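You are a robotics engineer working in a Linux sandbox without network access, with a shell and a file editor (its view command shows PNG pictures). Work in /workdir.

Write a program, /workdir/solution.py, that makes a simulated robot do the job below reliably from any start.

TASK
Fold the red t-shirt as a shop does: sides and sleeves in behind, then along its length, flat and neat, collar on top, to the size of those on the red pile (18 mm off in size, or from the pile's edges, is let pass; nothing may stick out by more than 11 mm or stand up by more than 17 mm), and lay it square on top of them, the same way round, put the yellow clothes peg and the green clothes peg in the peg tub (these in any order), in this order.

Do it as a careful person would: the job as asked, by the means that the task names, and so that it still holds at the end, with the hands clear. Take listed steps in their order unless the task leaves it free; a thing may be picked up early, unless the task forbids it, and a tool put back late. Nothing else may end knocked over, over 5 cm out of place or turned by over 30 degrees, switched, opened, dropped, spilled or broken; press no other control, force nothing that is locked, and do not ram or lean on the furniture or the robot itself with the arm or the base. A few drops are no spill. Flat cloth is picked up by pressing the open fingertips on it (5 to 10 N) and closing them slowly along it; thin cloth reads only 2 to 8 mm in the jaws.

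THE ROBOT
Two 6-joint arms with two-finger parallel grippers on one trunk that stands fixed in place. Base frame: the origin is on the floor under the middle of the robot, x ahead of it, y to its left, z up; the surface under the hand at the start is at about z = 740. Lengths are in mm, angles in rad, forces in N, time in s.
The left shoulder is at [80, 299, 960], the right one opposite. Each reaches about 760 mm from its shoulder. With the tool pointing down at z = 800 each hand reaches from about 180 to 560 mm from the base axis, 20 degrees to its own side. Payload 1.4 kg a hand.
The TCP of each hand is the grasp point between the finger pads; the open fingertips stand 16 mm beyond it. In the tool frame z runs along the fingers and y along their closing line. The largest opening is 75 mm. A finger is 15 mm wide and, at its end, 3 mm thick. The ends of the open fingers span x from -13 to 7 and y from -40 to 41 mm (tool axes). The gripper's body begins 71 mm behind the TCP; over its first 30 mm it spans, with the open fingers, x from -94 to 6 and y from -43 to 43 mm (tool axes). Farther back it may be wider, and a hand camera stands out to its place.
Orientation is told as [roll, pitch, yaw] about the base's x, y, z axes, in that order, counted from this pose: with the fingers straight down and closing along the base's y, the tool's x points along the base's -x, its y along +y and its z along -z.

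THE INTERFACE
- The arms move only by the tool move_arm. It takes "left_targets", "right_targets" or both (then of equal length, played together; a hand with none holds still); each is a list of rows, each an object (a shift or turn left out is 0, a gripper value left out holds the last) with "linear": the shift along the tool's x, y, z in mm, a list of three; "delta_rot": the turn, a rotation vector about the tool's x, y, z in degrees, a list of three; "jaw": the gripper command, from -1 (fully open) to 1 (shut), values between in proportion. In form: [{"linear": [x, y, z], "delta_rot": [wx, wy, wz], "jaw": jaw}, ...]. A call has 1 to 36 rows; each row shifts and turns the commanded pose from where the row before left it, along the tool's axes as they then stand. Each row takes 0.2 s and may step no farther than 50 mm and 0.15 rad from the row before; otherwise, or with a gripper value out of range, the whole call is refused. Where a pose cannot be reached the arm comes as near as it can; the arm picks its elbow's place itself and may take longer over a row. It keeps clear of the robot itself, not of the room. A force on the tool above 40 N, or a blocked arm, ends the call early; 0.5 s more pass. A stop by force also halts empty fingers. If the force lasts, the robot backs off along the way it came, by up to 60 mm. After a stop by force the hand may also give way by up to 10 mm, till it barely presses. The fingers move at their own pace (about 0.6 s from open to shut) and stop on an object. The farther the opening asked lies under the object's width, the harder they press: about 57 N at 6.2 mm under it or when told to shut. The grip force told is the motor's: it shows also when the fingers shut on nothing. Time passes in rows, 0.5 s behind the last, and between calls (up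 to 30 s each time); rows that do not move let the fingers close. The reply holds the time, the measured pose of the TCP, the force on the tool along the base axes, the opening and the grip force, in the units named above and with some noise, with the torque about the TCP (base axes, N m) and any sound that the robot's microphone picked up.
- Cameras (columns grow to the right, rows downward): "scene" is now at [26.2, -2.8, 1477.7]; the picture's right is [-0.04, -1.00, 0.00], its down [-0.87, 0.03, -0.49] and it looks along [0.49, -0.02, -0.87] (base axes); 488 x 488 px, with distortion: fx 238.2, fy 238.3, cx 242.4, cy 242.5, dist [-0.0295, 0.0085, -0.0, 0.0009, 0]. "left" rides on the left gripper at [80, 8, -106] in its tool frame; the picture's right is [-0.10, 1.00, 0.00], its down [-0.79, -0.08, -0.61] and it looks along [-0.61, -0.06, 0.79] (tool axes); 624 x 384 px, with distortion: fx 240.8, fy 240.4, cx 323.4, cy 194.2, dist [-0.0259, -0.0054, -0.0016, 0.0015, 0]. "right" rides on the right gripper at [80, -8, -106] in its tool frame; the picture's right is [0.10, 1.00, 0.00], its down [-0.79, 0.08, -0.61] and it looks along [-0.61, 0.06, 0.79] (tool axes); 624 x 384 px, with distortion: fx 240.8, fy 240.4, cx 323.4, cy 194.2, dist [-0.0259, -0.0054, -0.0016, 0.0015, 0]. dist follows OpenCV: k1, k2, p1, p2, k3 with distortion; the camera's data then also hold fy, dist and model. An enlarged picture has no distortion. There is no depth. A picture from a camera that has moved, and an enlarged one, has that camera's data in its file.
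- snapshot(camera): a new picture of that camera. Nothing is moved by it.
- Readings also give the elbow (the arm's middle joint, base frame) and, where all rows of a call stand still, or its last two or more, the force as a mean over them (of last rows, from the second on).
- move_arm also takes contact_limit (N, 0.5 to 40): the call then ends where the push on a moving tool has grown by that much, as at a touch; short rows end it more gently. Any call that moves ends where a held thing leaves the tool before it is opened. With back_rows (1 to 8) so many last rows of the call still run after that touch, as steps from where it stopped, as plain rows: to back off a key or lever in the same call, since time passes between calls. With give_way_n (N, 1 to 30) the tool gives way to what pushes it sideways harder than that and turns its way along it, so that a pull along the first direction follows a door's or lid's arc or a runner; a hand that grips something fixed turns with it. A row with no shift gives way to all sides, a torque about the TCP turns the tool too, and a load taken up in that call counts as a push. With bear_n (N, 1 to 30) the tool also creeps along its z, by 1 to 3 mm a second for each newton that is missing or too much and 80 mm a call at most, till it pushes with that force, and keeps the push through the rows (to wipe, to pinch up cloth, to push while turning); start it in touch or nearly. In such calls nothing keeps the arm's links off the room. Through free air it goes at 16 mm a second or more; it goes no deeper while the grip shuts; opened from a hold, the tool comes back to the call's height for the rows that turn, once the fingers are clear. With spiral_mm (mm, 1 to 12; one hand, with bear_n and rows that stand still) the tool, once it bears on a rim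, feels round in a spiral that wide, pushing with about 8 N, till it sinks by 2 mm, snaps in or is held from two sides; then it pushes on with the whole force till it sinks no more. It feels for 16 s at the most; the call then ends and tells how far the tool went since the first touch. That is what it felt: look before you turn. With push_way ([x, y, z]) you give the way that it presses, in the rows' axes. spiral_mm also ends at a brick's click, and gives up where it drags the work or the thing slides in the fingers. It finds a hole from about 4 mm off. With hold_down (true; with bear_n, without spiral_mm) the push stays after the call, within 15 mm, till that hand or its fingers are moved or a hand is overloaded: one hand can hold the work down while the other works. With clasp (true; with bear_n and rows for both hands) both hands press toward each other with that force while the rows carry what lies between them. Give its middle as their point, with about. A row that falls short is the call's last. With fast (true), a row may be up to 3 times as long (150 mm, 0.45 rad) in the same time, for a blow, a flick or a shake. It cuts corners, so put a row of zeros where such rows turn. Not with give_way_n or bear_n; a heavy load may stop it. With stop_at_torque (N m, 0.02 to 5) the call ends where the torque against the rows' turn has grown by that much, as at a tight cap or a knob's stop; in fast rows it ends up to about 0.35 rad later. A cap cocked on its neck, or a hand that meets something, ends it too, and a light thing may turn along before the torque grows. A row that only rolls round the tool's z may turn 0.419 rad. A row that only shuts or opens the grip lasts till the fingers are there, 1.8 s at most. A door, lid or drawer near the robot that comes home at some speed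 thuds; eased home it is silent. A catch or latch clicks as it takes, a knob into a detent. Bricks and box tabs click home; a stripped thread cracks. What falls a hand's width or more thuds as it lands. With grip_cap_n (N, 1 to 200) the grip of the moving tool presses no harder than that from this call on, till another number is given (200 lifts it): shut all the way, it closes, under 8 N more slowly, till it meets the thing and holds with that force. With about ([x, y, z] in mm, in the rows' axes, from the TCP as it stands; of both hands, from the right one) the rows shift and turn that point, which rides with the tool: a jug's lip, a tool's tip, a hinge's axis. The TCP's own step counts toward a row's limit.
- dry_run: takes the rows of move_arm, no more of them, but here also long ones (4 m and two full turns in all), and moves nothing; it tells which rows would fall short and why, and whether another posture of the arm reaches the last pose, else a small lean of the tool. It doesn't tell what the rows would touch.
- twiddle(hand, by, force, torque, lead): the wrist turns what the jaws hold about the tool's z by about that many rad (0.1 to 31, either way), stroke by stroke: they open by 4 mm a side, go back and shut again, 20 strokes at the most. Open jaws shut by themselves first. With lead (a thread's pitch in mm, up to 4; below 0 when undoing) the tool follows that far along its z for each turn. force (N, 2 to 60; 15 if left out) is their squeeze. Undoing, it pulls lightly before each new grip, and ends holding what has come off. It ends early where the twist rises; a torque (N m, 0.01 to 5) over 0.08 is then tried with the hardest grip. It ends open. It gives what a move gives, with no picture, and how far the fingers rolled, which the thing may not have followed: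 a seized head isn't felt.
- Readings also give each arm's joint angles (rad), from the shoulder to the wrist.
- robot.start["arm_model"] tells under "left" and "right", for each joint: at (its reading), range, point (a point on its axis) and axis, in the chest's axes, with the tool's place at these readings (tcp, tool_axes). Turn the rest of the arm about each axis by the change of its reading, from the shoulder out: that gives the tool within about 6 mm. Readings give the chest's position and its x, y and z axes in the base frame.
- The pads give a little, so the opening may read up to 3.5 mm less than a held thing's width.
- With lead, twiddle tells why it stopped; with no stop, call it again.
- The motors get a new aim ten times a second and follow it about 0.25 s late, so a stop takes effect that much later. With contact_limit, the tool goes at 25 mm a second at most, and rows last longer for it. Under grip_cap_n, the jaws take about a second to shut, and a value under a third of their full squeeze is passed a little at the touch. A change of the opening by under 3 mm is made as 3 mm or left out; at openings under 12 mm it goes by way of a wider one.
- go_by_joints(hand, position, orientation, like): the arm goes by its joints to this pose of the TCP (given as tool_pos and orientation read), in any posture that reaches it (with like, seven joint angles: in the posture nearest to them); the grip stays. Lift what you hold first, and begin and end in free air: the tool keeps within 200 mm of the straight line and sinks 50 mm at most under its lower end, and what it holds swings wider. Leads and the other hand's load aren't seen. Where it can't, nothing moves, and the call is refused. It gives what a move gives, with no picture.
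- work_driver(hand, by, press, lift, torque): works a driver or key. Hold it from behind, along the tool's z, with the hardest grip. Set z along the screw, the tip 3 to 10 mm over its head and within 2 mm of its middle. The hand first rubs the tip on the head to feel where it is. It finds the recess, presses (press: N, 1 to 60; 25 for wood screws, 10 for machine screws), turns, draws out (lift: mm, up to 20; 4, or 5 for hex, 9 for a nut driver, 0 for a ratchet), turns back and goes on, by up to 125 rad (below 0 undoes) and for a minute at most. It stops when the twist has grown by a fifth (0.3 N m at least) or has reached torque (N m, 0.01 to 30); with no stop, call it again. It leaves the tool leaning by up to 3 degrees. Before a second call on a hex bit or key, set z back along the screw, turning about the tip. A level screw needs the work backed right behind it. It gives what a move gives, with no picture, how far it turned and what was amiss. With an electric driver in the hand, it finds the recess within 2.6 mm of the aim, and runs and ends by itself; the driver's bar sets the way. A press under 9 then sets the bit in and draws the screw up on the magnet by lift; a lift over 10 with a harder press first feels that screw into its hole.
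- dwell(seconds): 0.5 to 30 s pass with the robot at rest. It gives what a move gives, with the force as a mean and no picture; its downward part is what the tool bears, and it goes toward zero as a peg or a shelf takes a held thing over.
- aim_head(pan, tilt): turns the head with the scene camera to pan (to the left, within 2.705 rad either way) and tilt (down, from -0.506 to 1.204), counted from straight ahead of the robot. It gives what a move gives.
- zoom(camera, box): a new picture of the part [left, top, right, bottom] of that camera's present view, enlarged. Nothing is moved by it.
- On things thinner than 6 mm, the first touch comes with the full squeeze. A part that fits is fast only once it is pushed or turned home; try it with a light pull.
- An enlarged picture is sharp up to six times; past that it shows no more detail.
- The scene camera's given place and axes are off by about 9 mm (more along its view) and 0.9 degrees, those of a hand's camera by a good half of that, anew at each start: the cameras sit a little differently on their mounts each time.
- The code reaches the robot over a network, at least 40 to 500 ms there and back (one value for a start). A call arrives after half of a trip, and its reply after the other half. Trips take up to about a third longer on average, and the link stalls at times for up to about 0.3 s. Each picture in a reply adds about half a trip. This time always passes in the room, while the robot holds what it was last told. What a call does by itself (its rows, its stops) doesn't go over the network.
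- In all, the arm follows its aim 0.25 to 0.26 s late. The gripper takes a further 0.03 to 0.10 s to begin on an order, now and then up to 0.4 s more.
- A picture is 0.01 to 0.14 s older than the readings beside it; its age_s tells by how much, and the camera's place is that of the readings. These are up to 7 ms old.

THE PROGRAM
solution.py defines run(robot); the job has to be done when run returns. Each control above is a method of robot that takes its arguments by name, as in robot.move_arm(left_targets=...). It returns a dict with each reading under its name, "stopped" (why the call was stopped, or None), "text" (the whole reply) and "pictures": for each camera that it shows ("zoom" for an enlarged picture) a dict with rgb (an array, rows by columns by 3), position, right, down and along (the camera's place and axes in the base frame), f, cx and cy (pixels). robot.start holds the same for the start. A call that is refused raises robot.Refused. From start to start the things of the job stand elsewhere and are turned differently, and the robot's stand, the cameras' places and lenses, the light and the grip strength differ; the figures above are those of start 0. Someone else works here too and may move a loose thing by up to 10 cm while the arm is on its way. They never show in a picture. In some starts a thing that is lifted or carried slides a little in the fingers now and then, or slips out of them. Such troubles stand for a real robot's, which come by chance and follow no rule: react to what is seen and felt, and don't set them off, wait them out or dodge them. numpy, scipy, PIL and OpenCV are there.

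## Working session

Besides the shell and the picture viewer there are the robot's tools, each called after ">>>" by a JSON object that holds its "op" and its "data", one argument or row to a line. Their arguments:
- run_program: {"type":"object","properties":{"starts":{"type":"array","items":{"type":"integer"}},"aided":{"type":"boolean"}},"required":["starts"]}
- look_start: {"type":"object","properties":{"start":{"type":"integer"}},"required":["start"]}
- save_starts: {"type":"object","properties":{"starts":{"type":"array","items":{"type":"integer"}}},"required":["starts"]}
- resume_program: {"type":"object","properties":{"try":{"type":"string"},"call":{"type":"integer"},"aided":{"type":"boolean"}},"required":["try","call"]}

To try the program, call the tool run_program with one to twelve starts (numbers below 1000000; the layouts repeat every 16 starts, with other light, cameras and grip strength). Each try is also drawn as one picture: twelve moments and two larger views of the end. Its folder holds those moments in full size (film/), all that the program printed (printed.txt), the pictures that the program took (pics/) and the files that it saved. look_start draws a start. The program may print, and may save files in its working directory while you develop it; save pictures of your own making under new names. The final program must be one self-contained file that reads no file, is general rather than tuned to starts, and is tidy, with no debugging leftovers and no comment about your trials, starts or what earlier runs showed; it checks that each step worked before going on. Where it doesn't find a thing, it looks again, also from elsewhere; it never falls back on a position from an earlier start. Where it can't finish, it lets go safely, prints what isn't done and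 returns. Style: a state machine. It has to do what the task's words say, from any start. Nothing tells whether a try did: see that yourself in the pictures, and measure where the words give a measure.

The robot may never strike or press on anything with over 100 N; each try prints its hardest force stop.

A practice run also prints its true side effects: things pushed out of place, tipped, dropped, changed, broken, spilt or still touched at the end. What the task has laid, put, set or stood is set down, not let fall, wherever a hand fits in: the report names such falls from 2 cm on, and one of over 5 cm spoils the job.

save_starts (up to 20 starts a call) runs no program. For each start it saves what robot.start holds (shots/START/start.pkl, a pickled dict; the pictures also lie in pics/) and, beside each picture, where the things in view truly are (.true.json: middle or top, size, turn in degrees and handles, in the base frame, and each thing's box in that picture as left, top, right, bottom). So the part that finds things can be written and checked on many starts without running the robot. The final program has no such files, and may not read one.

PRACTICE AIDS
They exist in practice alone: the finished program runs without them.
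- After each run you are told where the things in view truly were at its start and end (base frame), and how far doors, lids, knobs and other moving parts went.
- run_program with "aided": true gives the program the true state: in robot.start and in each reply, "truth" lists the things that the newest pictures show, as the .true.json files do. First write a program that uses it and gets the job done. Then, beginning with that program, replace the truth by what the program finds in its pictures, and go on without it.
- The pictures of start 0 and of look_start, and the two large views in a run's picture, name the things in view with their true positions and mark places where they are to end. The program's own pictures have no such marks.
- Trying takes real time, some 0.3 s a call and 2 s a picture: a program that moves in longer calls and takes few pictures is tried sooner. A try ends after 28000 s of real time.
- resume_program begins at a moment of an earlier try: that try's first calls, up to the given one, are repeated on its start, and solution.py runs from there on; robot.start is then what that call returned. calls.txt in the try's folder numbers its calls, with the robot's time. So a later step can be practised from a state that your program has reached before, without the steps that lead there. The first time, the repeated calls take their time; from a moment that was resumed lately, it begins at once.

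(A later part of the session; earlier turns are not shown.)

>>> {"op": "run_program", "data": {
  "starts": [0],
  "aided": true
}}

```text
start 0: the program ran to its end; ended at 11 s after 11 calls; force stops 0; side effects: none; picture: runs/003_start0/film.png
truly, at the start (base frame, mm): red t-shirt middle [457.0, -104.0, 742.0], its own corners (two of the hem, then the upper outer ends) [[197.0, 78.0, 742.0], [197.0, -286.0, 743.0], [584.0, -378.0, 742.0], [584.0, 170.0, 742.0]], the middle of its top edge [681.0, -104.0, 742.0], 100% lying open; yellow clothes peg middle [304.0, 363.0, 748.0], turned 162.0 degrees; tub top [435.0, 290.0, 744.0], turned -90.0 degrees; green clothes peg middle [339.0, 225.0, 748.0], turned -67.0 degrees; peg tub middle [435.0, 290.0, 760.0], turned -90.0 degrees
truly, at the end (base frame, mm): red t-shirt middle [457.0, -104.0, 742.0], its own corners (two of the hem, then the upper outer ends) [[197.0, 78.0, 742.0], [197.0, -286.0, 743.0], [584.0, -378.0, 742.0], [584.0, 170.0, 742.0]], the middle of its top edge [681.0, -104.0, 742.0], 100% lying open; yellow clothes peg middle [304.0, 363.0, 748.0], turned 162.0 degrees; tub top [435.0, 290.0, 744.0], turned -90.0 degrees; green clothes peg middle [339.0, 225.0, 748.0], turned -67.0 degrees; folded red t-shirt middle [363.0, -525.0, 771.0], turned -91.0 degrees; folded red t-shirt middle [360.0, -534.0, 750.0], turned -93.0 degrees; peg tub middle [435.0, 290.0, 760.0], turned -90.0 degrees
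'cx': 352.0, 'cy': 297.9, 'age_s': 0.045, 'rgb': (382, 624, 3)}} 17.844110012054443
{'stopped': None, 'text': 'right hand would fall short: row 1 (row 1: joint 4 at its end (1 is at the shoulder); short by 404.0 mm and 0.0 rad; no clear posture reaches the last pose from here)', 'right hand would fall short': 'row 1 (row 1: joint 4 at its end (1 is at the shoulder); short by 404.0 mm and 0.0 rad; no clear posture reaches the last pose from here)', 'truth': [{'name': 'red t-shirt', 'centre': [457.0, -104.0, 742.0], 'corners': [[584.0, -378.0, 742.0], [584.0, 170.0, 742.0], [197.0, 78.0, 742.0], [197.0, -286.0, 743.0]], 'top_z': 748.0, 'own_corners': [[197.0, 78.0, 742.0], [197.0, -286.0, 743.0], [584.0, -378.0, 742.0], [584.0, 170.0, 742.0]], 'lies_open': 1.0, 'neck': [681.0, -104.0, 742.0]}, {'name': 'yellow clothes peg', 'centre': [304.0, 363.0, 748.0], 'size': [80.0, 23.0, 16.0], 'yaw': 162.0, 'tilt': 0, 'foot_top_z': [740.0, 756.0]}, {'name': 'tub', 'top': [435.0, 290.0, 744.0], 'size': [123.0, 88.0], 'yaw': -90.0}, {'name': 'green clothes peg', 'centre': [339.0, 225.0, 748.0], 'size': [80.0, 23.0, 16.0], 'yaw': -67.0, 'tilt': 0, 'foot_top_z': [740.0, 756.0]}, {'name': 'folded red t-shirt', 'centre': [363.0, -525.0, 771.0], 'size': [215.0, 244.0, 21.0], 'yaw': -91.0, 'tilt': 0, 'foot_top_z': [761.0, 781.0]}, {'name': 'folded red t-shirt', 'centre': [360.0, -534.0, 750.0], 'size': [215.0, 244.0, 21.0], 'yaw': -93.0, 'tilt': 0, 'foot_top_z': [738.0, 762.0]}, {'name': 'peg tub', 'centre': [435.0, 290.0, 760.0], 'size': [135.0, 100.0, 40.0], 'yaw': -90.0, 'tilt': 0, 'foot_top_z': [740.0, 780.0]}], 'pictures': {}}
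[{'name': 'red t-shirt', 'centre': [457.0, -104.0, 742.0], 'corners': [[584.0, -378.0, 742.0], [584.0, 170.0, 742.0], [197.0, 78.0, 742.0], [197.0, -286.0, 743.0]], 'top_z': 748.0, 'own_corners': [[197.0, 78.0, 742.0], [197.0, -286.0, 743.0], [584.0, -378.0, 742.0], [584.0, 170.0, 742.0]], 'lies_open': 1.0, 'neck': [681.0, -104.0, 742.0]}, {'name': 'yellow clothes peg', 'centre': [304.0, 363.0, 748.0], 'size': [80.0, 23.0, 16.0], 'yaw': 162.0, 'tilt': 0, 'foot_top_z': [740.0, 756.0]}, {'name': 'tub', 'top': [435.0, 290.0, 744.0], 'size': [123.0, 88.0], 'yaw': -90.0}, {'name': 'green clothes peg', 'centre': [339.0, 225.0, 748.0], 'size': [80.0, 23.0, 16.0], 'yaw': -67.0, 'tilt': 0, 'foot_top_z': [740.0, 756.0]}, {'name': 'peg tub', 'centre': [435.0, 290.0, 760.0], 'size': [135.0, 100.0, 40.0], 'yaw': -90.0, 'tilt': 0, 'foot_top_z': [740.0, 780.0]}]
```

```bash
cd /workdir; ls -R runs/003_start0; cut -c1-400 runs/003_start0/printed.txt; cat runs/003_start0/calls.txt
```

```text
runs/003_start0:
calls.txt
film
film.png
pics
printed.txt
solution.py

runs/003_start0/film:
00_0s.png
01_0s.png
02_4s.png
03_4s.png
04_4s.png
05_4s.png
06_10s.png
07_10s.png
08_10s.png
09_10s.png
10_11s.png
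11_11s.png

runs/003_start0/pics:
000_left.json
000_left.png
000_right.json
000_right.png
000_scene.json
000_scene.png
003_scene.json
003_scene.png
004_zoom.json
004_zoom.png
005_zoom.json
005_zoom.png
010_right.json
010_right.png
011_zoom.json
011_zoom.png
time_s: 3.0
left_tool_pos: [252.7, 450.8, 1008.3]
left_orientation: [-0.023, 0.052, 0.429]
left_wrist_force: [-1.4, -10.9, -2.1]
left_moment: [-0.21, 0.2, 0.05]
left_width: 75.0
left_grasp_force: 0.1
left_joint angles: [-0.635, 0.112, 0.0, 1.604, 1.48, 1.56, -0.206]
left_elbow: [100.0, 328.9, 1221.9]
right_tool_pos: [168.1, -532.1, 1030.7]
right_orientation: [-0.014, -0.01, -0.832]
right_wrist_force: [-1.3, 3.0, -2.2]
right_moment: [-0.11, 0.02, 0.0]
right_width: 75.0
right_grasp_force: 0.1
right_joint angles: [-1.084, 0.105, 0.0, 1.511, 1.511, 1.581, -0.251]
right_elbow: [82.0, -341.9, 1223.0]
right hand out of reach, approached as far as the arm can: row 12 (row 12: joint 4 at its end (1 is at the shoulder); short by 25.0 mm and 0.035 rad)
left joints allow a turn about the tool's z of: [1.92, -2.443]
right joints allow a turn about the tool's z of: [2.443, -1.745]
the left forearm leant on something, up to 24 N
chest position: [0.2, -0.8, 960.0]
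chest axes: [[1.0, -0.0001, -0.0001], [0.0001, 1.0, 0.0009], [0.0001, -0.0009, 1.0]]
head pan, tilt: [-0.038, 1.058] [] 4.251562595367432
time_s: 4.2
left_tool_pos: [251.5, 450.4, 1009.2]
left_orientation: [-0.023, 0.058, 0.426]
left_wrist_force: [-0.7, -11.1, -2.3]
left_moment: [-0.17, 0.21, 0.04]
left_width: 75.0
left_grasp_force: 0.0
left_joint angles: [-0.635, 0.113, 0.0, 1.6, 1.487, 1.56, -0.209]
left_elbow: [99.9, 330.0, 1222.0]
right_tool_pos: [167.4, -529.8, 1031.5]
right_orientation: [-0.011, -0.002, -0.829]
right_wrist_force: [-0.6, 3.2, -2.9]
right_moment: [-0.04, 0.03, -0.03]
right_width: 75.0
right_grasp_force: 0.1
right_joint angles: [-1.084, 0.105, 0.0, 1.508, 1.524, 1.58, -0.255]
right_elbow: [82.0, -341.9, 1223.0]
the left forearm leant on something, up to 26 N
chest position: [0.2, -0.8, 960.0]
chest axes: [[1.0, 0.0, -0.0001], [0.0, 1.0, 0.0009], [0.0001, -0.0009, 1.0]]
head pan, tilt: [-0.298, 1.0] [] 5.3544087409973145
taken ['scene'] 6.428962469100952
2.42 times; it has an f, cx and cy of its own {'zoom': {'position': array([  27.3,  -23.8, 1482. ]), 'right': array([-2.945e-01, -9.556e-01, -8.000e-04]), 'down': array([-0.8041,  0.2483, -0.5402]), 'along': array([ 0.5165, -0.1585, -0.8415]), 'f': 575.4, 'cx': 225.6, 'cy': 274.7, 'age_s': 0.013, 'rgb': (488, 488, 3)}} 7.161952257156372
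7.872392416000366
time_s: 5.9
left_tool_pos: [251.4, 450.3, 1009.3]
left_orientation: [-0.023, 0.058, 0.426]
left_wrist_force: [-0.7, -12.3, -1.6]
left_mean force: [-0.68, -11.05, -2.24]
left_moment: [-0.2, 0.22, 0.01]
left_width: 75.0
left_grasp_force: 0.1
left_joint angles: [-0.635, 0.113, 0.0, 1.6, 1.489, 1.56, -0.209]
left_elbow: [99.9, 330.0, 1222.0]
right_tool_pos: [167.4, -529.9, 1031.6]
right_orientation: [-0.011, -0.002, -0.829]
right_wrist_force: [-1.8, 2.7, -2.3]
right_mean force: [-1.21, 2.44, -2.32]
right_moment: [-0.03, 0.0, -0.03]
right_width: 75.0
right_grasp_force: 0.1
right_joint angles: [-1.084, 0.105, 0.0, 1.508, 1.524, 1.58, -0.257]
right_elbow: [82.0, -341.9, 1223.0]
left joints allow a turn about the tool's z of: [1.92, -2.443]
the left forearm leant on something, up to 25 N
chest position: [0.2, -0.8, 960.0]
chest axes: [[1.0, 0.0, -0.0001], [0.0, 1.0, 0.0009], [0.0001, -0.0009, 1.0]]
head pan, tilt: [-0.298, 1.0] [] 9.226451396942139
time_s: 7.1
left_tool_pos: [251.3, 450.2, 1009.4]
left_orientation: [-0.023, 0.059, 0.426]
left_wrist_force: [-1.2, -10.9, -2.8]
left_mean force: [-0.39, -11.37, -2.33]
left_moment: [-0.18, 0.19, 0.01]
left_width: 75.0
left_grasp_force: 0.0
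left_joint angles: [-0.635, 0.115, 0.0, 1.6, 1.491, 1.56, -0.209]
left_elbow: [99.9, 330.0, 1222.0]
right_tool_pos: [167.5, -530.0, 1031.7]
right_orientation: [-0.011, -0.002, -0.829]
right_wrist_force: [-1.1, 2.1, -2.3]
right_mean force: [-1.39, 2.82, -2.2]
right_moment: [-0.04, 0.0, -0.03]
right_width: 75.0
right_grasp_force: 0.0
right_joint angles: [-1.084, 0.106, 0.0, 1.508, 1.524, 1.58, -0.257]
right_elbow: [82.0, -341.9, 1223.0]
left joints allow a turn about the tool's z of: [1.92, -2.443]
the left forearm leant on something, up to 25 N
chest position: [0.2, -0.8, 960.0]
chest axes: [[1.0, 0.0, -0.0001], [0.0, 1.0, 0.0009], [0.0001, -0.0009, 1.0]]
head pan, tilt: [-0.298, 1.0] [] 10.796084642410278
time_s: 10.5
left_tool_pos: [251.0, 450.1, 1009.7]
left_orientation: [-0.023, 0.061, 0.426]
left_wrist_force: [-0.9, -10.6, -1.8]
left_moment: [-0.21, 0.2, 0.05]
left_width: 75.0
left_grasp_force: 0.1
left_joint angles: [-0.635, 0.115, 0.0, 1.599, 1.492, 1.56, -0.209]
left_elbow: [99.9, 330.0, 1222.0]
right_tool_pos: [404.7, -521.0, 951.6]
right_orientation: [-0.004, -0.021, -0.309]
right_wrist_force: [-4.1, 3.2, -2.9]
right_moment: [-0.06, -0.01, -0.01]
right_width: 75.0
right_grasp_force: 0.1
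right_joint angles: [-0.546, 0.738, 0.0, 0.923, 1.459, 1.569, -0.237]
right_elbow: [229.0, -403.3, 1155.0]
right joints allow a turn about the tool's z of: [2.269, -1.745]
the left forearm leant on something, up to 26 N
chest position: [0.2, -0.8, 960.0]
chest axes: [[1.0, 0.0, -0.0001], [0.0, 1.0, 0.0009], [0.0001, -0.0009, 1.0]]
head pan, tilt: [-0.298, 1.0] [] 15.739752769470215
1.44 times; it has an f, cx and cy of its own {'zoom': {'position': array([ 324.3, -502.4, 1056.9]), 'right': array([ 0.2093,  0.9778, -0.0034]), 'down': array([ 0.764 , -0.1614,  0.6246]), 'along': array([ 0.6102, -0.1333, -0.7809]), 'f': 347.7, 'cx': 352.0, 'cy': 297.9, 'age_s': 0.045, 'rgb': (382, 624, 3)}} 17.844110012054443
{'stopped': None, 'text': 'right hand would fall short: row 1 (row 1: joint 4 at its end (1 is at the shoulder); short by 404.0 mm and 0.0 rad; no clear posture reaches the last pose from here)', 'right hand would fall short': 'row 1 (row 1: joint 4 at its end (1 is at the shoulder); short by 404.0 mm and 0.0 rad; no clear posture reaches the last pose from here)', 'truth': [{'name': 'red t-shirt'
[{'name': 'red t-shirt', 'centre': [457.0, -104.0, 742.0], 'corners': [[584.0, -378.0, 742.0], [584.0, 170.0, 742.0], [197.0, 78.0, 742.0], [197.0, -286.0, 743.0]], 'top_z': 748.0, 'own_corners': [[197.0, 78.0, 742.0], [197.0, -286.0, 743.0], [584.0, -378.0, 742.0], [584.0, 170.0, 742.0]], 'lies_open': 1.0, 'neck': [681.0, -104.0, 742.0]}, {'name': 'yellow clothes peg', 'centre': [304.0, 363.0, 74
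1 3.0 s move_arm
2 4.2 s aim_head
3 4.3 s snapshot
4 4.5 s zoom
5 4.6 s zoom
6 5.9 s move_arm
7 7.1 s move_arm
8 10.5 s move_arm
9 10.6 s snapshot
10 10.7 s zoom
11 10.9 s dry_run
```

View /workdir/runs/003_start0/film.png

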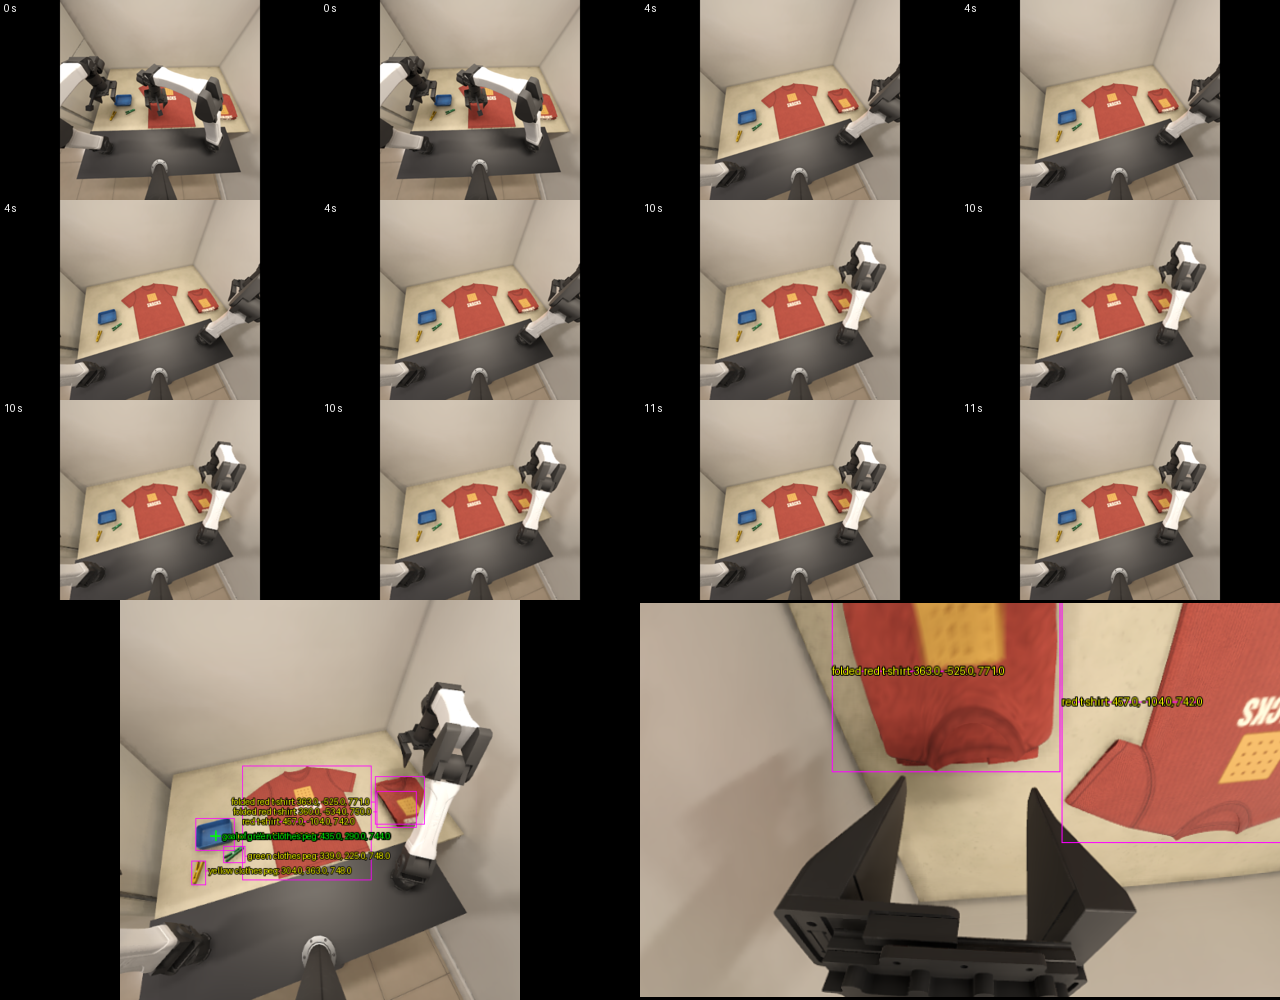

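```bash
cd /workdir; python3 -c "
from PIL import Image
im=Image.new('RGB',(1952,976))
im.paste(Image.open('runs/003_start0/pics/004_zoom.png').resize((976,976),Image.BICUBIC),(0,0))
im.paste(Image.open('runs/003_start0/pics/005_zoom.png').resize((976,976),Image.BICUBIC),(976,0))
im.save('/tmp/a.png')"
```

```text
(no output)
```

View /tmp/a.png

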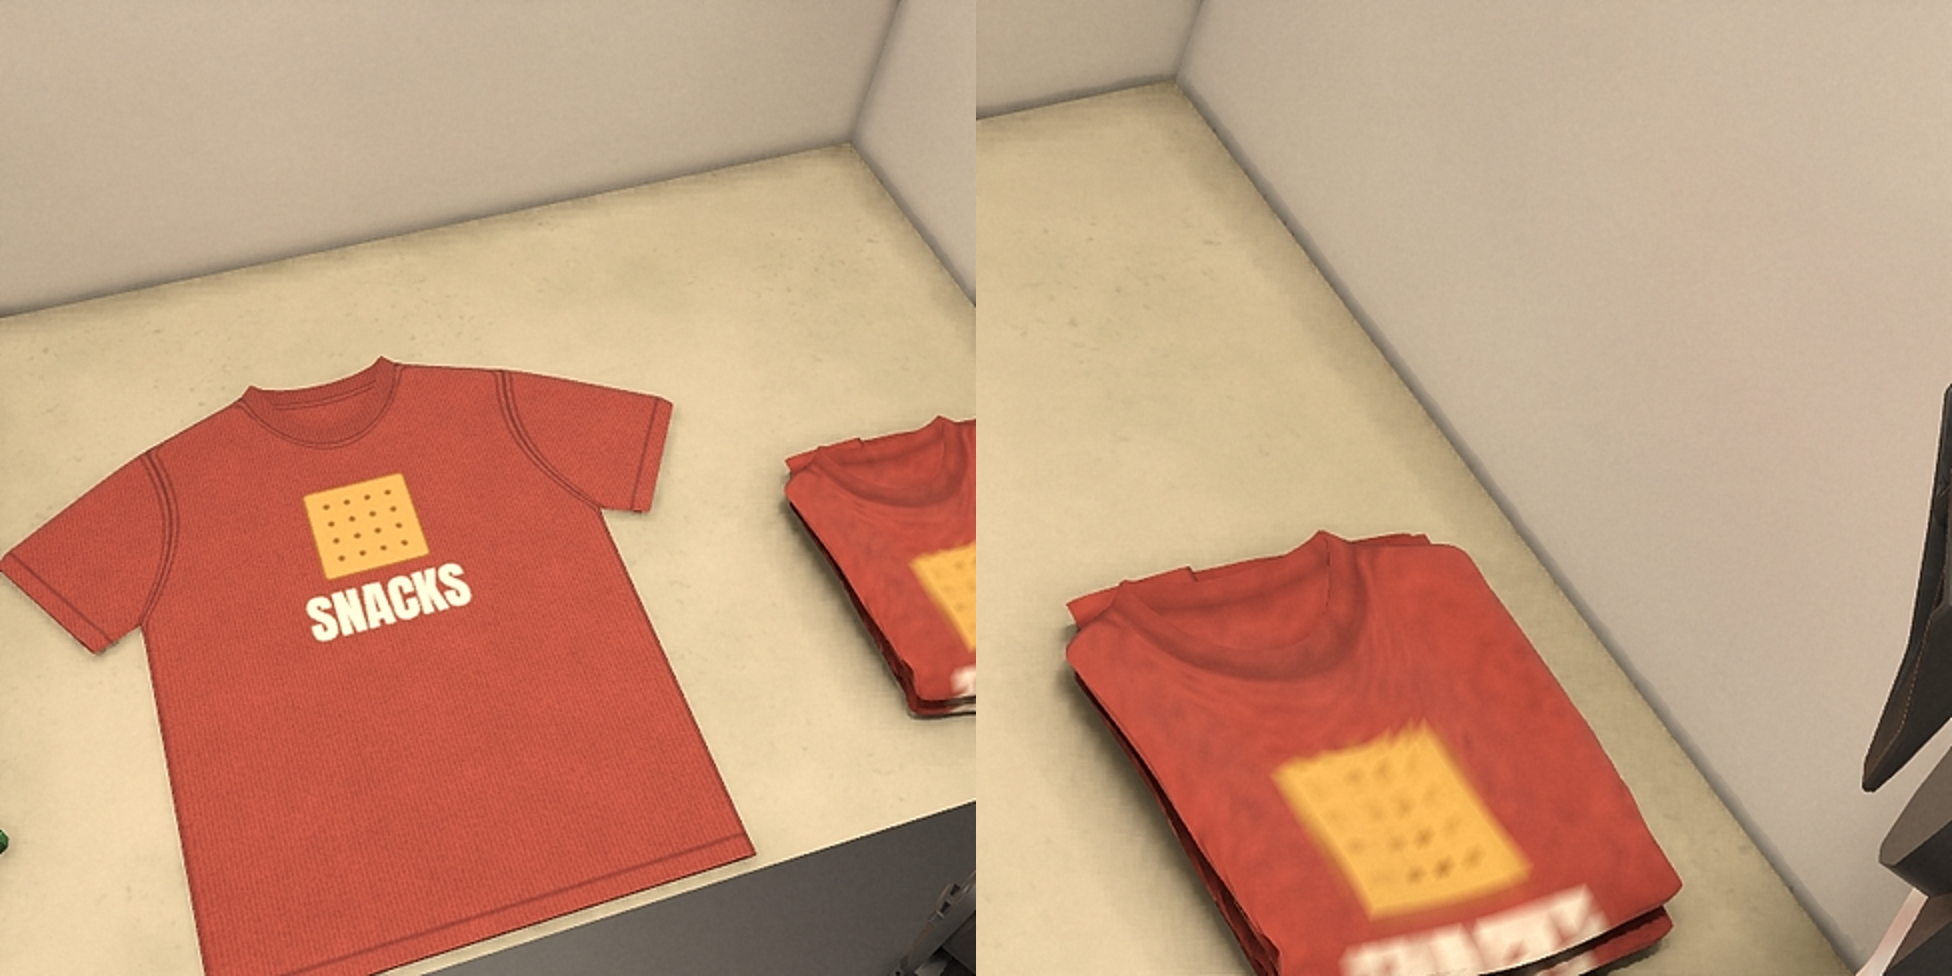

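```bash
cd /workdir; which gcc g++ cc clang; python3 -c "import numba" ; python3 -c "import matplotlib; print('mpl')"; pip list 2>/dev/null | head -40
mkdir -p dev; cat > dev/lib0.py <<'EOF'
import numpy as np, pickle, time
from scipy.spatial.transform import Rotation as Ro
np.set_printoptions(precision=1,suppress=True,linewidth=200)
R0=np.diag([-1.,1,-1])
def rot(rpy): return Ro.from_euler('xyz',rpy).as_matrix()@R0
def ori(yaw,tilt=0): return Ro.from_euler('xyz',[0,-tilt,yaw]).as_matrix()@R0
class Bot:
    def __init__(s,robot):
        s.robot=robot; s.r=robot.start; s.t0=time.time()
        s.cmd={h:s.meas(h) for h in ('left','right')}
        s.jaw={'left':-1,'right':-1}
    def meas(s,h): return np.array(s.r[h+'_tool_pos'],float),rot(s.r[h+'_orientation'])
    def rows(s,h,p1,Rb,n):
        p,R=s.cmd[h]; out=[]
        rv=Ro.from_matrix(R.T@Rb).as_rotvec()/n
        d=(np.array(p1)-p)/n
        for i in range(n):
            out.append({'linear':[float(v) for v in R.T@d],'delta_rot':[float(v) for v in np.degrees(rv)]})
            R=R@Ro.from_rotvec(rv).as_matrix()
        s.cmd[h]=(np.array(p1,float),Rb)
        return out
    def go(s,tag='',step=40,hold=0,**kw):
        hs=[h for h in ('left','right') if h in kw]; T={h:kw.pop(h) for h in hs}
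        T={h:(t[0],s.cmd[h][1] if t[1] is None else t[1]) for h,t in T.items()}
        n=1
        for h,(p,R) in T.items():
            n=max(n,int(np.ceil(np.linalg.norm(np.array(p)-s.cmd[h][0])/step)),int(np.ceil(Ro.from_matrix(s.cmd[h][1].T@R).magnitude()/0.14)))
        a={h+'_targets':s.rows(h,*T[h],n)+[{}]*hold for h in hs}
        return s.call(tag,hs,**a,**kw)
    def call(s,tag,hs,**a):
        s.r=s.robot.move_arm(**a); s.show(tag,hs); return s.r
    def show(s,tag,hs):
        r=s.r
        for h in hs:
            p,R=s.meas(h)
            print(f"{tag} t={r['time_s']} rt={time.time()-s.t0:.0f} {h} p={p} err={p-s.cmd[h][0]} rerr={np.degrees(Ro.from_matrix(R@s.cmd[h][1].T).as_rotvec())} F={r[h+'_wrist_force']} mF={r.get(h+'_mean force')} w={r[h+'_width']} g={r[h+'_grasp_force']} stop={r['stopped']}")
        for l in r['text'].split('\n'):
            if not l.startswith(('time_s','left_','right_','chest','head pan','left joints allow','right joints allow')): print('   !',l)
    def look(s,target,half,save=None):
        if not hasattr(s,'cam'): s.cam=s.robot.snapshot(camera='scene')['pictures']['scene']
        c=s.cam; d=np.array(target)-c['position']; z=d@c['along']
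        u=c['cx']+c['f']*(d@c['right'])/z; v=c['cy']+c['f']*(d@c['down'])/z; w=half*c['f']/z
        box=[int(max(0,u-w)),int(max(0,v-w)),int(min(487,u+w)),int(min(487,v+w))]
        r=s.robot.zoom(camera='scene',box=box)
        s.truth(r)
        return r
    def truth(s,r):
        for t in r.get('truth',[]):
            if t['name']=='red t-shirt': print('   T',{k:v for k,v in t.items() if k not in('name','corners','box')})
EOF
cat > dev/e1.py <<'EOF'
def run(robot):
    b=Bot(robot)
    b.r=robot.aim_head(pan=-0.3,tilt=1.0)
    b.go('a',right=([300,-230,850],ori(0.2)))
    b.go('a2',right=([300,-230,850],ori(0.2)))
    b.go('b',right=([300,-230,790],ori(0.2)))
    b.go('c',right=([235,-230,790],ori(0.2)))
    b.call('jaw',['right'],right_targets=[{'jaw':-0.2}])
    b.go('d',right=([235,-230,772],ori(0.2)),hold=3)
    b.look([235,-230,760],120)
    b.call('bear',['right'],right_targets=[{}]*10,bear_n=7)
    b.look([235,-230,760],120)
    robot.snapshot(camera='right')
    b.call('close',['right'],right_targets=[{'jaw':float(j)} for j in np.linspace(-0.1,1,10)]+[{}]*2,bear_n=7)
    robot.snapshot(camera='right')
    p=b.meas('right')[0]
    b.cmd['right']=(np.array([235,-230,p[2]]),b.cmd['right'][1])
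    b.go('lift',right=([235,-230,800],None),step=20)
    robot.snapshot(camera='right')
    b.go('lift',right=([330,-230,900],None),step=30)
    robot.snapshot(camera='right')
    b.look([400,-150,760],350)
    b.go('l',left=([330,100,860],Ro.from_euler('z',-1.2).as_matrix()@ori(0,0.3)))
    robot.snapshot(camera='left')
    b.go('down',right=([235,-230,770],None),step=30)
    b.call('open',['right'],right_targets=[{'jaw':-0.2}])
    b.go('up',right=([235,-400,900],None),left=([300,290,950],ori(0)))
    b.look([400,-150,760],350)
EOF
cat dev/lib0.py dev/e1.py > solution.py
```

```text
which: no gcc in (/usr/local/sbin:/usr/local/bin:/usr/sbin:/usr/bin:/sbin:/bin)
which: no g++ in (/usr/local/sbin:/usr/local/bin:/usr/sbin:/usr/bin:/sbin:/bin)
which: no cc in (/usr/local/sbin:/usr/local/bin:/usr/sbin:/usr/bin:/sbin:/bin)
which: no clang in (/usr/local/sbin:/usr/local/bin:/usr/sbin:/usr/bin:/sbin:/bin)
Traceback (most recent call last):
  File "<string>", line 1, in <module>
    import numba
ModuleNotFoundError: No module named 'numba'
Traceback (most recent call last):
  File "<string>", line 1, in <module>
    import matplotlib; print('mpl')
    ^^^^^^^^^^^^^^^^^
ModuleNotFoundError: No module named 'matplotlib'
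```

>>> {"op": "run_program", "data": {
  "starts": [0],
  "aided": true
}}

```text
start 0: the program ran to its end; ended at 24 s after 25 calls; force stops 0; side effects: none; picture: runs/004_start0/film.png
truly, at the start (base frame, mm): red t-shirt middle [457.0, -104.0, 742.0], its own corners (two of the hem, then the upper outer ends) [[197.0, 78.0, 742.0], [197.0, -286.0, 743.0], [584.0, -378.0, 742.0], [584.0, 170.0, 742.0]], the middle of its top edge [681.0, -104.0, 742.0], 100% lying open; yellow clothes peg middle [304.0, 363.0, 748.0], turned 162.0 degrees; tub top [435.0, 290.0, 744.0], turned -90.0 degrees; green clothes peg middle [339.0, 225.0, 748.0], turned -67.0 degrees; peg tub middle [435.0, 290.0, 760.0], turned -90.0 degrees
truly, at the end (base frame, mm): red t-shirt middle [457.0, -104.0, 742.0], its own corners (two of the hem, then the upper outer ends) [[196.0, 77.0, 742.0], [198.0, -287.0, 742.0], [584.0, -379.0, 742.0], [583.0, 170.0, 742.0]], the middle of its top edge [681.0, -104.0, 742.0], 100% lying open; yellow clothes peg middle [304.0, 363.0, 748.0], turned 162.0 degrees; tub top [435.0, 290.0, 744.0], turned -90.0 degrees; green clothes peg middle [339.0, 225.0, 748.0], turned -67.0 degrees; folded red t-shirt middle [363.0, -525.0, 771.0], turned -91.0 degrees; folded red t-shirt middle [360.0, -534.0, 750.0], turned -93.0 degrees; peg tub middle [435.0, 290.0, 760.0], turned -90.0 degrees
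1, -0.68, 1.48] w=45.0 g=0.0 stop=None
   T {'centre': [457.0, -104.0, 742.0], 'top_z': 748.0, 'own_corners': [[197.0, 78.0, 742.0], [197.0, -286.0, 743.0], [584.0, -378.0, 742.0], [584.0, 170.0, 742.0]], 'lies_open': 1.0, 'neck': [681.0, -104.0, 742.0]}
bear t=10.8 rt=19 right p=[ 238.8 -232.1  758.4] err=[  3.8  -2.1 -13.6] rerr=[-0.1 -0.4  0.2] F=[-0.1, -1.6, 5.6] mF=[0.06, -0.77, 2.43] w=45.0 g=0.0 stop=None
   ! right hand out of reach, approached as far as the arm can: row 7 (row 7: the arm would meet the robot's body; short by 0.0 mm and 0.0 rad)
   T {'centre': [457.0, -104.0, 742.0], 'top_z': 747.0, 'own_corners': [[197.0, 78.0, 742.0], [197.0, -286.0, 744.0], [584.0, -378.0, 742.0], [584.0, 170.0, 742.0]], 'lies_open': 1.0, 'neck': [681.0, -104.0, 742.0]}
close t=12.6 rt=35 right p=[ 238.5 -231.4  758.3] err=[  3.5  -1.4 -13.7] rerr=[ 0.2 -0.4  0.1] F=[-0.5, -1.1, 4.7] mF=None w=39.0 g=0.8 stop=None
   ! right hand out of reach, approached as far as the arm can: row 1 (row 1: the arm would meet the robot's body; short by 0.0 mm and 0.0 rad)
lift t=14.4 rt=45 right p=[ 230.9 -234.3  789.7] err=[ -4.1  -4.3 -10.3] rerr=[-0.1  0.7  0.1] F=[-0.6, -0.7, -2.2] mF=None w=41.9 g=0.1 stop=None
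lift t=16.2 rt=48 right p=[ 334.  -226.6  897.4] err=[ 4.   3.4 -2.6] rerr=[ 0.6 -2.5 -0.5] F=[-3.4, -1.4, -0.4] mF=None w=41.9 g=0.0 stop=None
   T {'centre': [457.0, -104.0, 742.0], 'top_z': 747.0, 'own_corners': [[196.0, 77.0, 742.0], [198.0, -287.0, 742.0], [584.0, -379.0, 742.0], [583.0, 170.0, 742.0]], 'lies_open': 1.0, 'neck': [681.0, -104.0, 742.0]}
l t=18.9 rt=53 left p=[327.7 100.3 865.2] err=[-2.3  0.3  5.2] rerr=[0.5 0.3 1.9] F=[0.5, 0.2, 1.2] mF=None w=75.0 g=0.1 stop=None
down t=20.8 rt=56 right p=[ 230.9 -235.8  767.2] err=[-4.1 -5.8 -2.8] rerr=[-0.4  1.4  0.5] F=[1.3, -0.3, 1.8] mF=None w=41.9 g=0.1 stop=None
open t=21.6 rt=59 right p=[ 237.9 -231.8  765.7] err=[ 2.9 -1.8 -4.3] rerr=[ 0.2 -0.4  0. ] F=[0.2, -0.2, 1.6] mF=[-0.17, -0.72, 1.84] w=45.0 g=0.1 stop=None
up t=24.0 rt=62 left p=[300.5 288.9 943.1] err=[ 0.5 -1.1 -6.9] rerr=[-0.7  0.5 -1.3] F=[0.0, 0.2, -2.0] mF=None w=75.0 g=0.1 stop=None
up t=24.0 rt=62 right p=[ 236.6 -400.1  884.4] err=[  1.6  -0.1 -15.6] rerr=[-0.6  0.2 -1.3] F=[0.2, 0.3, -1.9] mF=None w=45.0 g=0.1 stop=None
   T {'centre': [457.0, -104.0, 742.0], 'top_z': 747.0, 'own_corners': [[196.0, 77.0, 742.0], [198.0, -287.0, 742.0], [584.0, -379.0, 742.0], [583.0, 170.0, 742.0]], 'lies_open': 1.0, 'neck': [681.0, -104.0, 742.0]}
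```

```bash
cd /workdir; grep -v '^   T' runs/004_start0/printed.txt | head -12; ls runs/004_start0/pics/*.png
cat > dev/mont.py <<'EOF'
import sys,glob,os
from PIL import Image,ImageDraw
def mont(files,out,cols=4,h=400):
    ims=[Image.open(f).convert('RGB') for f in files]
    ims=[i.resize((int(i.width*h/i.height),h),Image.LANCZOS) for i in ims]
    for i,f in zip(ims,files): ImageDraw.Draw(i).text((3,3),os.path.basename(f)[:-4],fill=(255,255,0))
    rows=[ims[i:i+cols] for i in range(0,len(ims),cols)]
    W=max(sum(i.width for i in r) for r in rows)
    M=Image.new('RGB',(W,h*len(rows)))
    for k,r in enumerate(rows):
        x=0
        for i in r: M.paste(i,(x,k*h)); x+=i.width
    M.save(out)
if __name__=='__main__':
    mont(sys.argv[3:],'/tmp/a.png',int(sys.argv[1]),int(sys.argv[2]))
EOF
python3 dev/mont.py 3 380 $(ls runs/004_start0/pics/*.png | tail -n +5)
```

```text
a t=3.3 rt=3 right p=[ 295.2 -231.3  847. ] err=[-4.8 -1.3 -3. ] rerr=[-0.9  1.5 -1.9] F=[3.5, 1.8, -0.3] mF=None w=75.0 g=0.0 stop=None
a2 t=4.1 rt=4 right p=[ 298.7 -231.8  846.2] err=[-1.3 -1.8 -3.8] rerr=[-0.7  0.7 -0.7] F=[2.0, 0.8, 0.0] mF=[2.57, 1.12, 0.09] w=75.0 g=0.0 stop=None
b t=5.1 rt=5 right p=[ 296.4 -231.8  793.7] err=[-3.6 -1.8  3.7] rerr=[-0.7  1.  -0.6] F=[0.1, 0.3, 0.4] mF=None w=75.0 g=0.1 stop=None
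c t=6.1 rt=7 right p=[ 229.8 -236.6  788.2] err=[-5.2 -6.6 -1.8] rerr=[-1.   1.9  0.5] F=[1.6, -1.0, -0.1] mF=None w=75.0 g=0.1 stop=None
jaw t=7.1 rt=8 right p=[ 233.5 -235.1  787.2] err=[-1.5 -5.1 -2.8] rerr=[-0.7  1.   0.1] F=[1.4, -0.1, -1.4] mF=[2.26, 0.12, -1.07] w=45.0 g=0.1 stop=None
d t=8.5 rt=9 right p=[ 239.3 -232.5  774.5] err=[ 4.3 -2.5  2.5] rerr=[-0.1 -0.5  0.1] F=[1.0, -0.7, 1.4] mF=[0.61, -0.68, 1.48] w=45.0 g=0.0 stop=None
bear t=10.8 rt=19 right p=[ 238.8 -232.1  758.4] err=[  3.8  -2.1 -13.6] rerr=[-0.1 -0.4  0.2] F=[-0.1, -1.6, 5.6] mF=[0.06, -0.77, 2.43] w=45.0 g=0.0 stop=None
   ! right hand out of reach, approached as far as the arm can: row 7 (row 7: the arm would meet the robot's body; short by 0.0 mm and 0.0 rad)
close t=12.6 rt=35 right p=[ 238.5 -231.4  758.3] err=[  3.5  -1.4 -13.7] rerr=[ 0.2 -0.4  0.1] F=[-0.5, -1.1, 4.7] mF=None w=39.0 g=0.8 stop=None
   ! right hand out of reach, approached as far as the arm can: row 1 (row 1: the arm would meet the robot's body; short by 0.0 mm and 0.0 rad)
lift t=14.4 rt=45 right p=[ 230.9 -234.3  789.7] err=[ -4.1  -4.3 -10.3] rerr=[-0.1  0.7  0.1] F=[-0.6, -0.7, -2.2] mF=None w=41.9 g=0.1 stop=None
lift t=16.2 rt=48 right p=[ 334.  -226.6  897.4] err=[ 4.   3.4 -2.6] rerr=[ 0.6 -2.5 -0.5] F=[-3.4, -1.4, -0.4] mF=None w=41.9 g=0.0 stop=None
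runs/004_start0/pics/000_left.png
runs/004_start0/pics/000_right.png
runs/004_start0/pics/000_scene.png
runs/004_start0/pics/009_scene.png
runs/004_start0/pics/010_zoom.png
runs/004_start0/pics/012_zoom.png
runs/004_start0/pics/013_right.png
runs/004_start0/pics/015_right.png
runs/004_start0/pics/018_right.png
runs/004_start0/pics/020_right.png
runs/004_start0/pics/021_zoom.png
runs/004_start0/pics/023_left.png
runs/004_start0/pics/028_zoom.png
```

View /tmp/a.png

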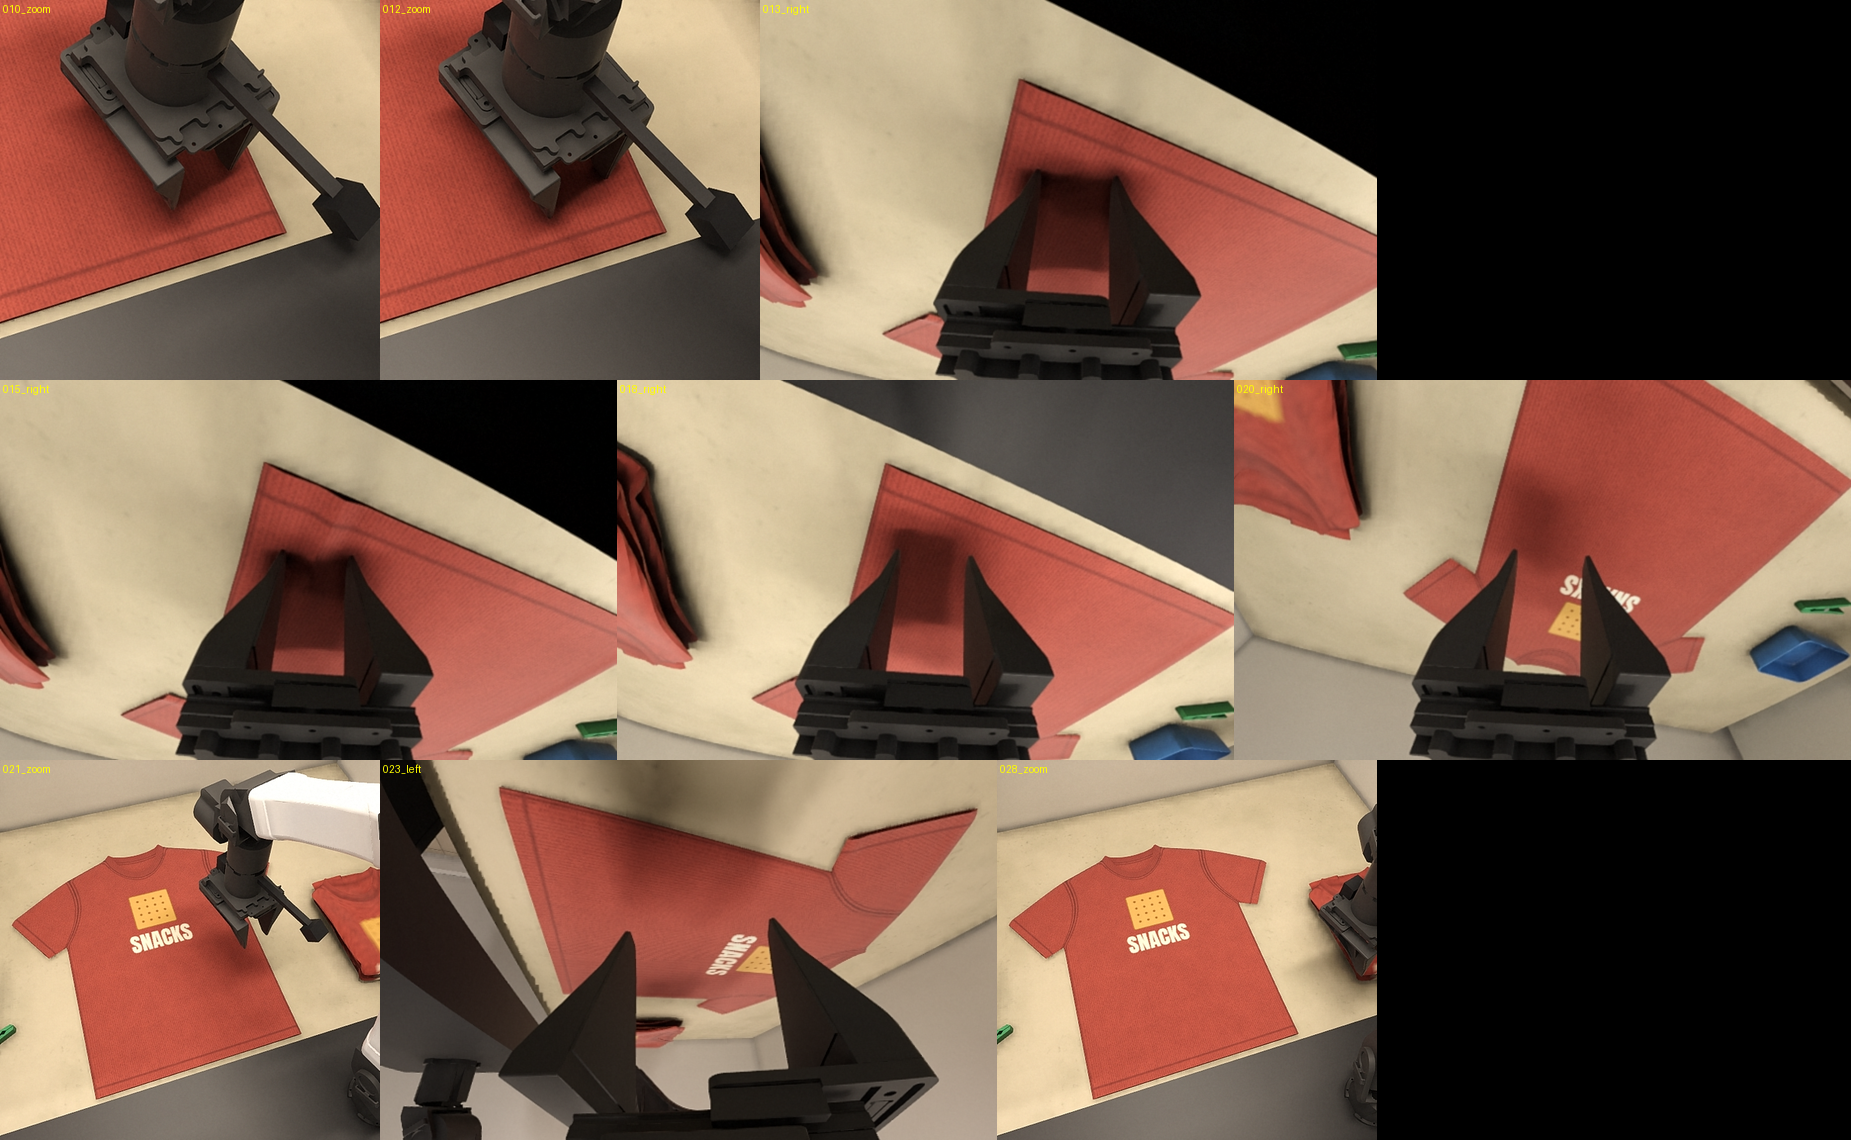

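```bash
cd /workdir; cat > dev/e1.py <<'EOF'
def run(robot):
    b=Bot(robot)
    b.r=robot.aim_head(pan=-0.3,tilt=1.0)
    b.go('a',right=([330,-270,800],ori(0.0)),left=([330,140,820],Ro.from_euler('z',-1.0).as_matrix()@ori(0,0.3)))
    b.call('jaw',['right'],right_targets=[{'jaw':-0.4}])
    b.go('d',right=([330,-275,768],ori(0.0)),hold=2)
    b.call('bear',['right'],right_targets=[{}]*8,bear_n=7)
    robot.snapshot(camera='right')
    b.call('close',['right'],right_targets=[{'jaw':float(j)} for j in np.linspace(-0.3,1,10)]+[{}]*2,bear_n=7)
    robot.snapshot(camera='right')
    p=b.meas('right')[0]
    b.cmd['right']=(np.array([330,-275,p[2]]),b.cmd['right'][1])
    b.go('lift',right=([330,-270,800],None),step=20)
    robot.snapshot(camera='right')
    b.go('lift',right=([330,-200,880],None),step=30)
    robot.snapshot(camera='right')
    robot.snapshot(camera='left')
    b.look([400,-150,760],350)
    b.go('over',right=([330,-130,775],None),step=30)
    robot.snapshot(camera='right')
    robot.snapshot(camera='left')
    b.call('open',['right'],right_targets=[{'jaw':-0.2}])
    b.go('up',right=([330,-130,830],None))
    b.go('up',right=([250,-480,900],ori(-0.5)),left=([300,290,950],ori(0)))
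    b.look([400,-150,760],350)
EOF
cat dev/lib0.py dev/e1.py > solution.py
```

```text
(no output)
```

>>> {"op": "run_program", "data": {
  "starts": [0],
  "aided": true
}}

```text
start 0: the program ran to its end; ended at 27 s after 22 calls; force stops 0; side effects: none; picture: runs/005_start0/film.png
truly, at the start (base frame, mm): red t-shirt middle [457.0, -104.0, 742.0], its own corners (two of the hem, then the upper outer ends) [[197.0, 78.0, 742.0], [197.0, -286.0, 743.0], [584.0, -378.0, 742.0], [584.0, 170.0, 742.0]], the middle of its top edge [681.0, -104.0, 742.0], 100% lying open; yellow clothes peg middle [304.0, 363.0, 748.0], turned 162.0 degrees; tub top [435.0, 290.0, 744.0], turned -90.0 degrees; green clothes peg middle [339.0, 225.0, 748.0], turned -67.0 degrees; peg tub middle [435.0, 290.0, 760.0], turned -90.0 degrees
truly, at the end (base frame, mm): red t-shirt middle [444.0, -100.0, 745.0], its own corners (two of the hem, then the upper outer ends) [[188.0, 54.0, 742.0], [295.0, -235.0, 754.0], [501.0, -342.0, 741.0], [570.0, 157.0, 742.0]], the middle of its top edge [669.0, -117.0, 742.0], 85% lying open; yellow clothes peg middle [304.0, 363.0, 748.0], turned 162.0 degrees; tub top [435.0, 290.0, 744.0], turned -90.0 degrees; green clothes peg middle [339.0, 225.0, 748.0], turned -67.0 degrees; folded red t-shirt middle [363.0, -525.0, 771.0], turned -91.0 degrees; folded red t-shirt middle [360.0, -534.0, 750.0], turned -93.0 degrees; peg tub middle [435.0, 290.0, 760.0], turned -90.0 degrees
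a t=3.6 rt=4 left p=[328.3 143.5 825.3] err=[-1.7  3.5  5.3] rerr=[0.8 0.7 1.9] F=[1.1, 0.6, 1.3] mF=None w=75.0 g=0.0 stop=None
a t=3.6 rt=4 right p=[ 327.3 -269.6  806.7] err=[-2.7  0.4  6.7] rerr=[-0.5 -0.2 -1.5] F=[-0.1, -0.4, 0.9] mF=None w=75.0 g=0.0 stop=None
jaw t=4.7 rt=5 right p=[ 329.5 -270.9  805.5] err=[-0.5 -0.9  5.5] rerr=[-0.5 -0.8 -0.5] F=[0.3, 0.2, 0.9] mF=[0.27, 0.01, 1.4] w=53.0 g=0.0 stop=None
d t=5.9 rt=7 right p=[ 329.2 -273.5  773.9] err=[-0.8  1.5  5.9] rerr=[-0.5 -0.3 -0.2] F=[0.1, 0.2, 1.0] mF=[-0.2, 0.98, 1.2] w=53.0 g=0.0 stop=None
bear t=8.1 rt=23 right p=[ 330.9 -273.3  757.1] err=[  0.9   1.7 -10.9] rerr=[-0.4 -0.6 -0.2] F=[-1.1, -0.3, 8.4] mF=[-0.11, 0.51, 2.98] w=53.0 g=0.0 stop=None
close t=16.6 rt=133 right p=[ 330.4 -266.4  756.7] err=[  0.4   8.6 -11.3] rerr=[ 2.1 -0.3 -0.3] F=[0.7, 1.0, 9.2] mF=[-0.53, 1.3, 8.95] w=2.7 g=56.9 stop=None
lift t=18.0 rt=145 right p=[ 325.3 -268.2  783.2] err=[ -4.7   1.8 -16.8] rerr=[ 1.1  0.2 -0. ] F=[0.6, -0.6, -2.1] mF=None w=2.7 g=56.9 stop=None
lift t=19.5 rt=164 right p=[ 329.3 -200.9  862.6] err=[ -0.7  -0.9 -17.4] rerr=[0.6 0.  0.8] F=[0.1, -0.9, -1.7] mF=None w=2.7 g=56.3 stop=None
   T {'centre': [445.0, -104.0, 753.0], 'top_z': 857.0, 'own_corners': [[188.0, 54.0, 742.0], [290.0, -251.0, 754.0], [506.0, -345.0, 741.0], [570.0, 157.0, 742.0]], 'lies_open': 0.87, 'neck': [670.0, -117.0, 742.0]}
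over t=21.7 rt=203 right p=[ 320.5 -134.9  769.1] err=[-9.5 -4.9 -5.9] rerr=[-0.1  1.   0.6] F=[-2.3, -2.5, -0.1] mF=None w=2.7 g=57.1 stop=None
open t=23.0 rt=216 right p=[ 324.5 -131.9  769.4] err=[-5.5 -1.9 -5.6] rerr=[0.2 0.5 0.3] F=[-2.6, -1.7, 1.4] mF=[-2.48, -2.03, 1.22] w=44.6 g=0.1 stop=None
up t=24.0 rt=223 right p=[ 330.1 -130.3  815. ] err=[  0.1  -0.3 -15. ] rerr=[ 0.5 -0.1  0.2] F=[0.7, 0.6, -0.5] mF=None w=44.6 g=0.1 stop=None
up t=26.7 rt=226 left p=[301.3 287.2 941.9] err=[ 1.3 -2.8 -8.1] rerr=[-0.7  0.4 -1.3] F=[0.6, -0.4, -2.5] mF=None w=75.0 g=0.1 stop=None
up t=26.7 rt=226 right p=[ 249.2 -480.6  890.4] err=[-0.8 -0.6 -9.6] rerr=[-1.3 -0.5 -1.3] F=[-2.5, 1.8, 0.4] mF=None w=44.6 g=0.0 stop=None
   T {'centre': [444.0, -100.0, 745.0], 'top_z': 780.0, 'own_corners': [[188.0, 54.0, 742.0], [295.0, -235.0, 754.0], [501.0, -342.0, 741.0], [570.0, 157.0, 742.0]], 'lies_open': 0.85, 'neck': [669.0, -117.0, 742.0]}
```

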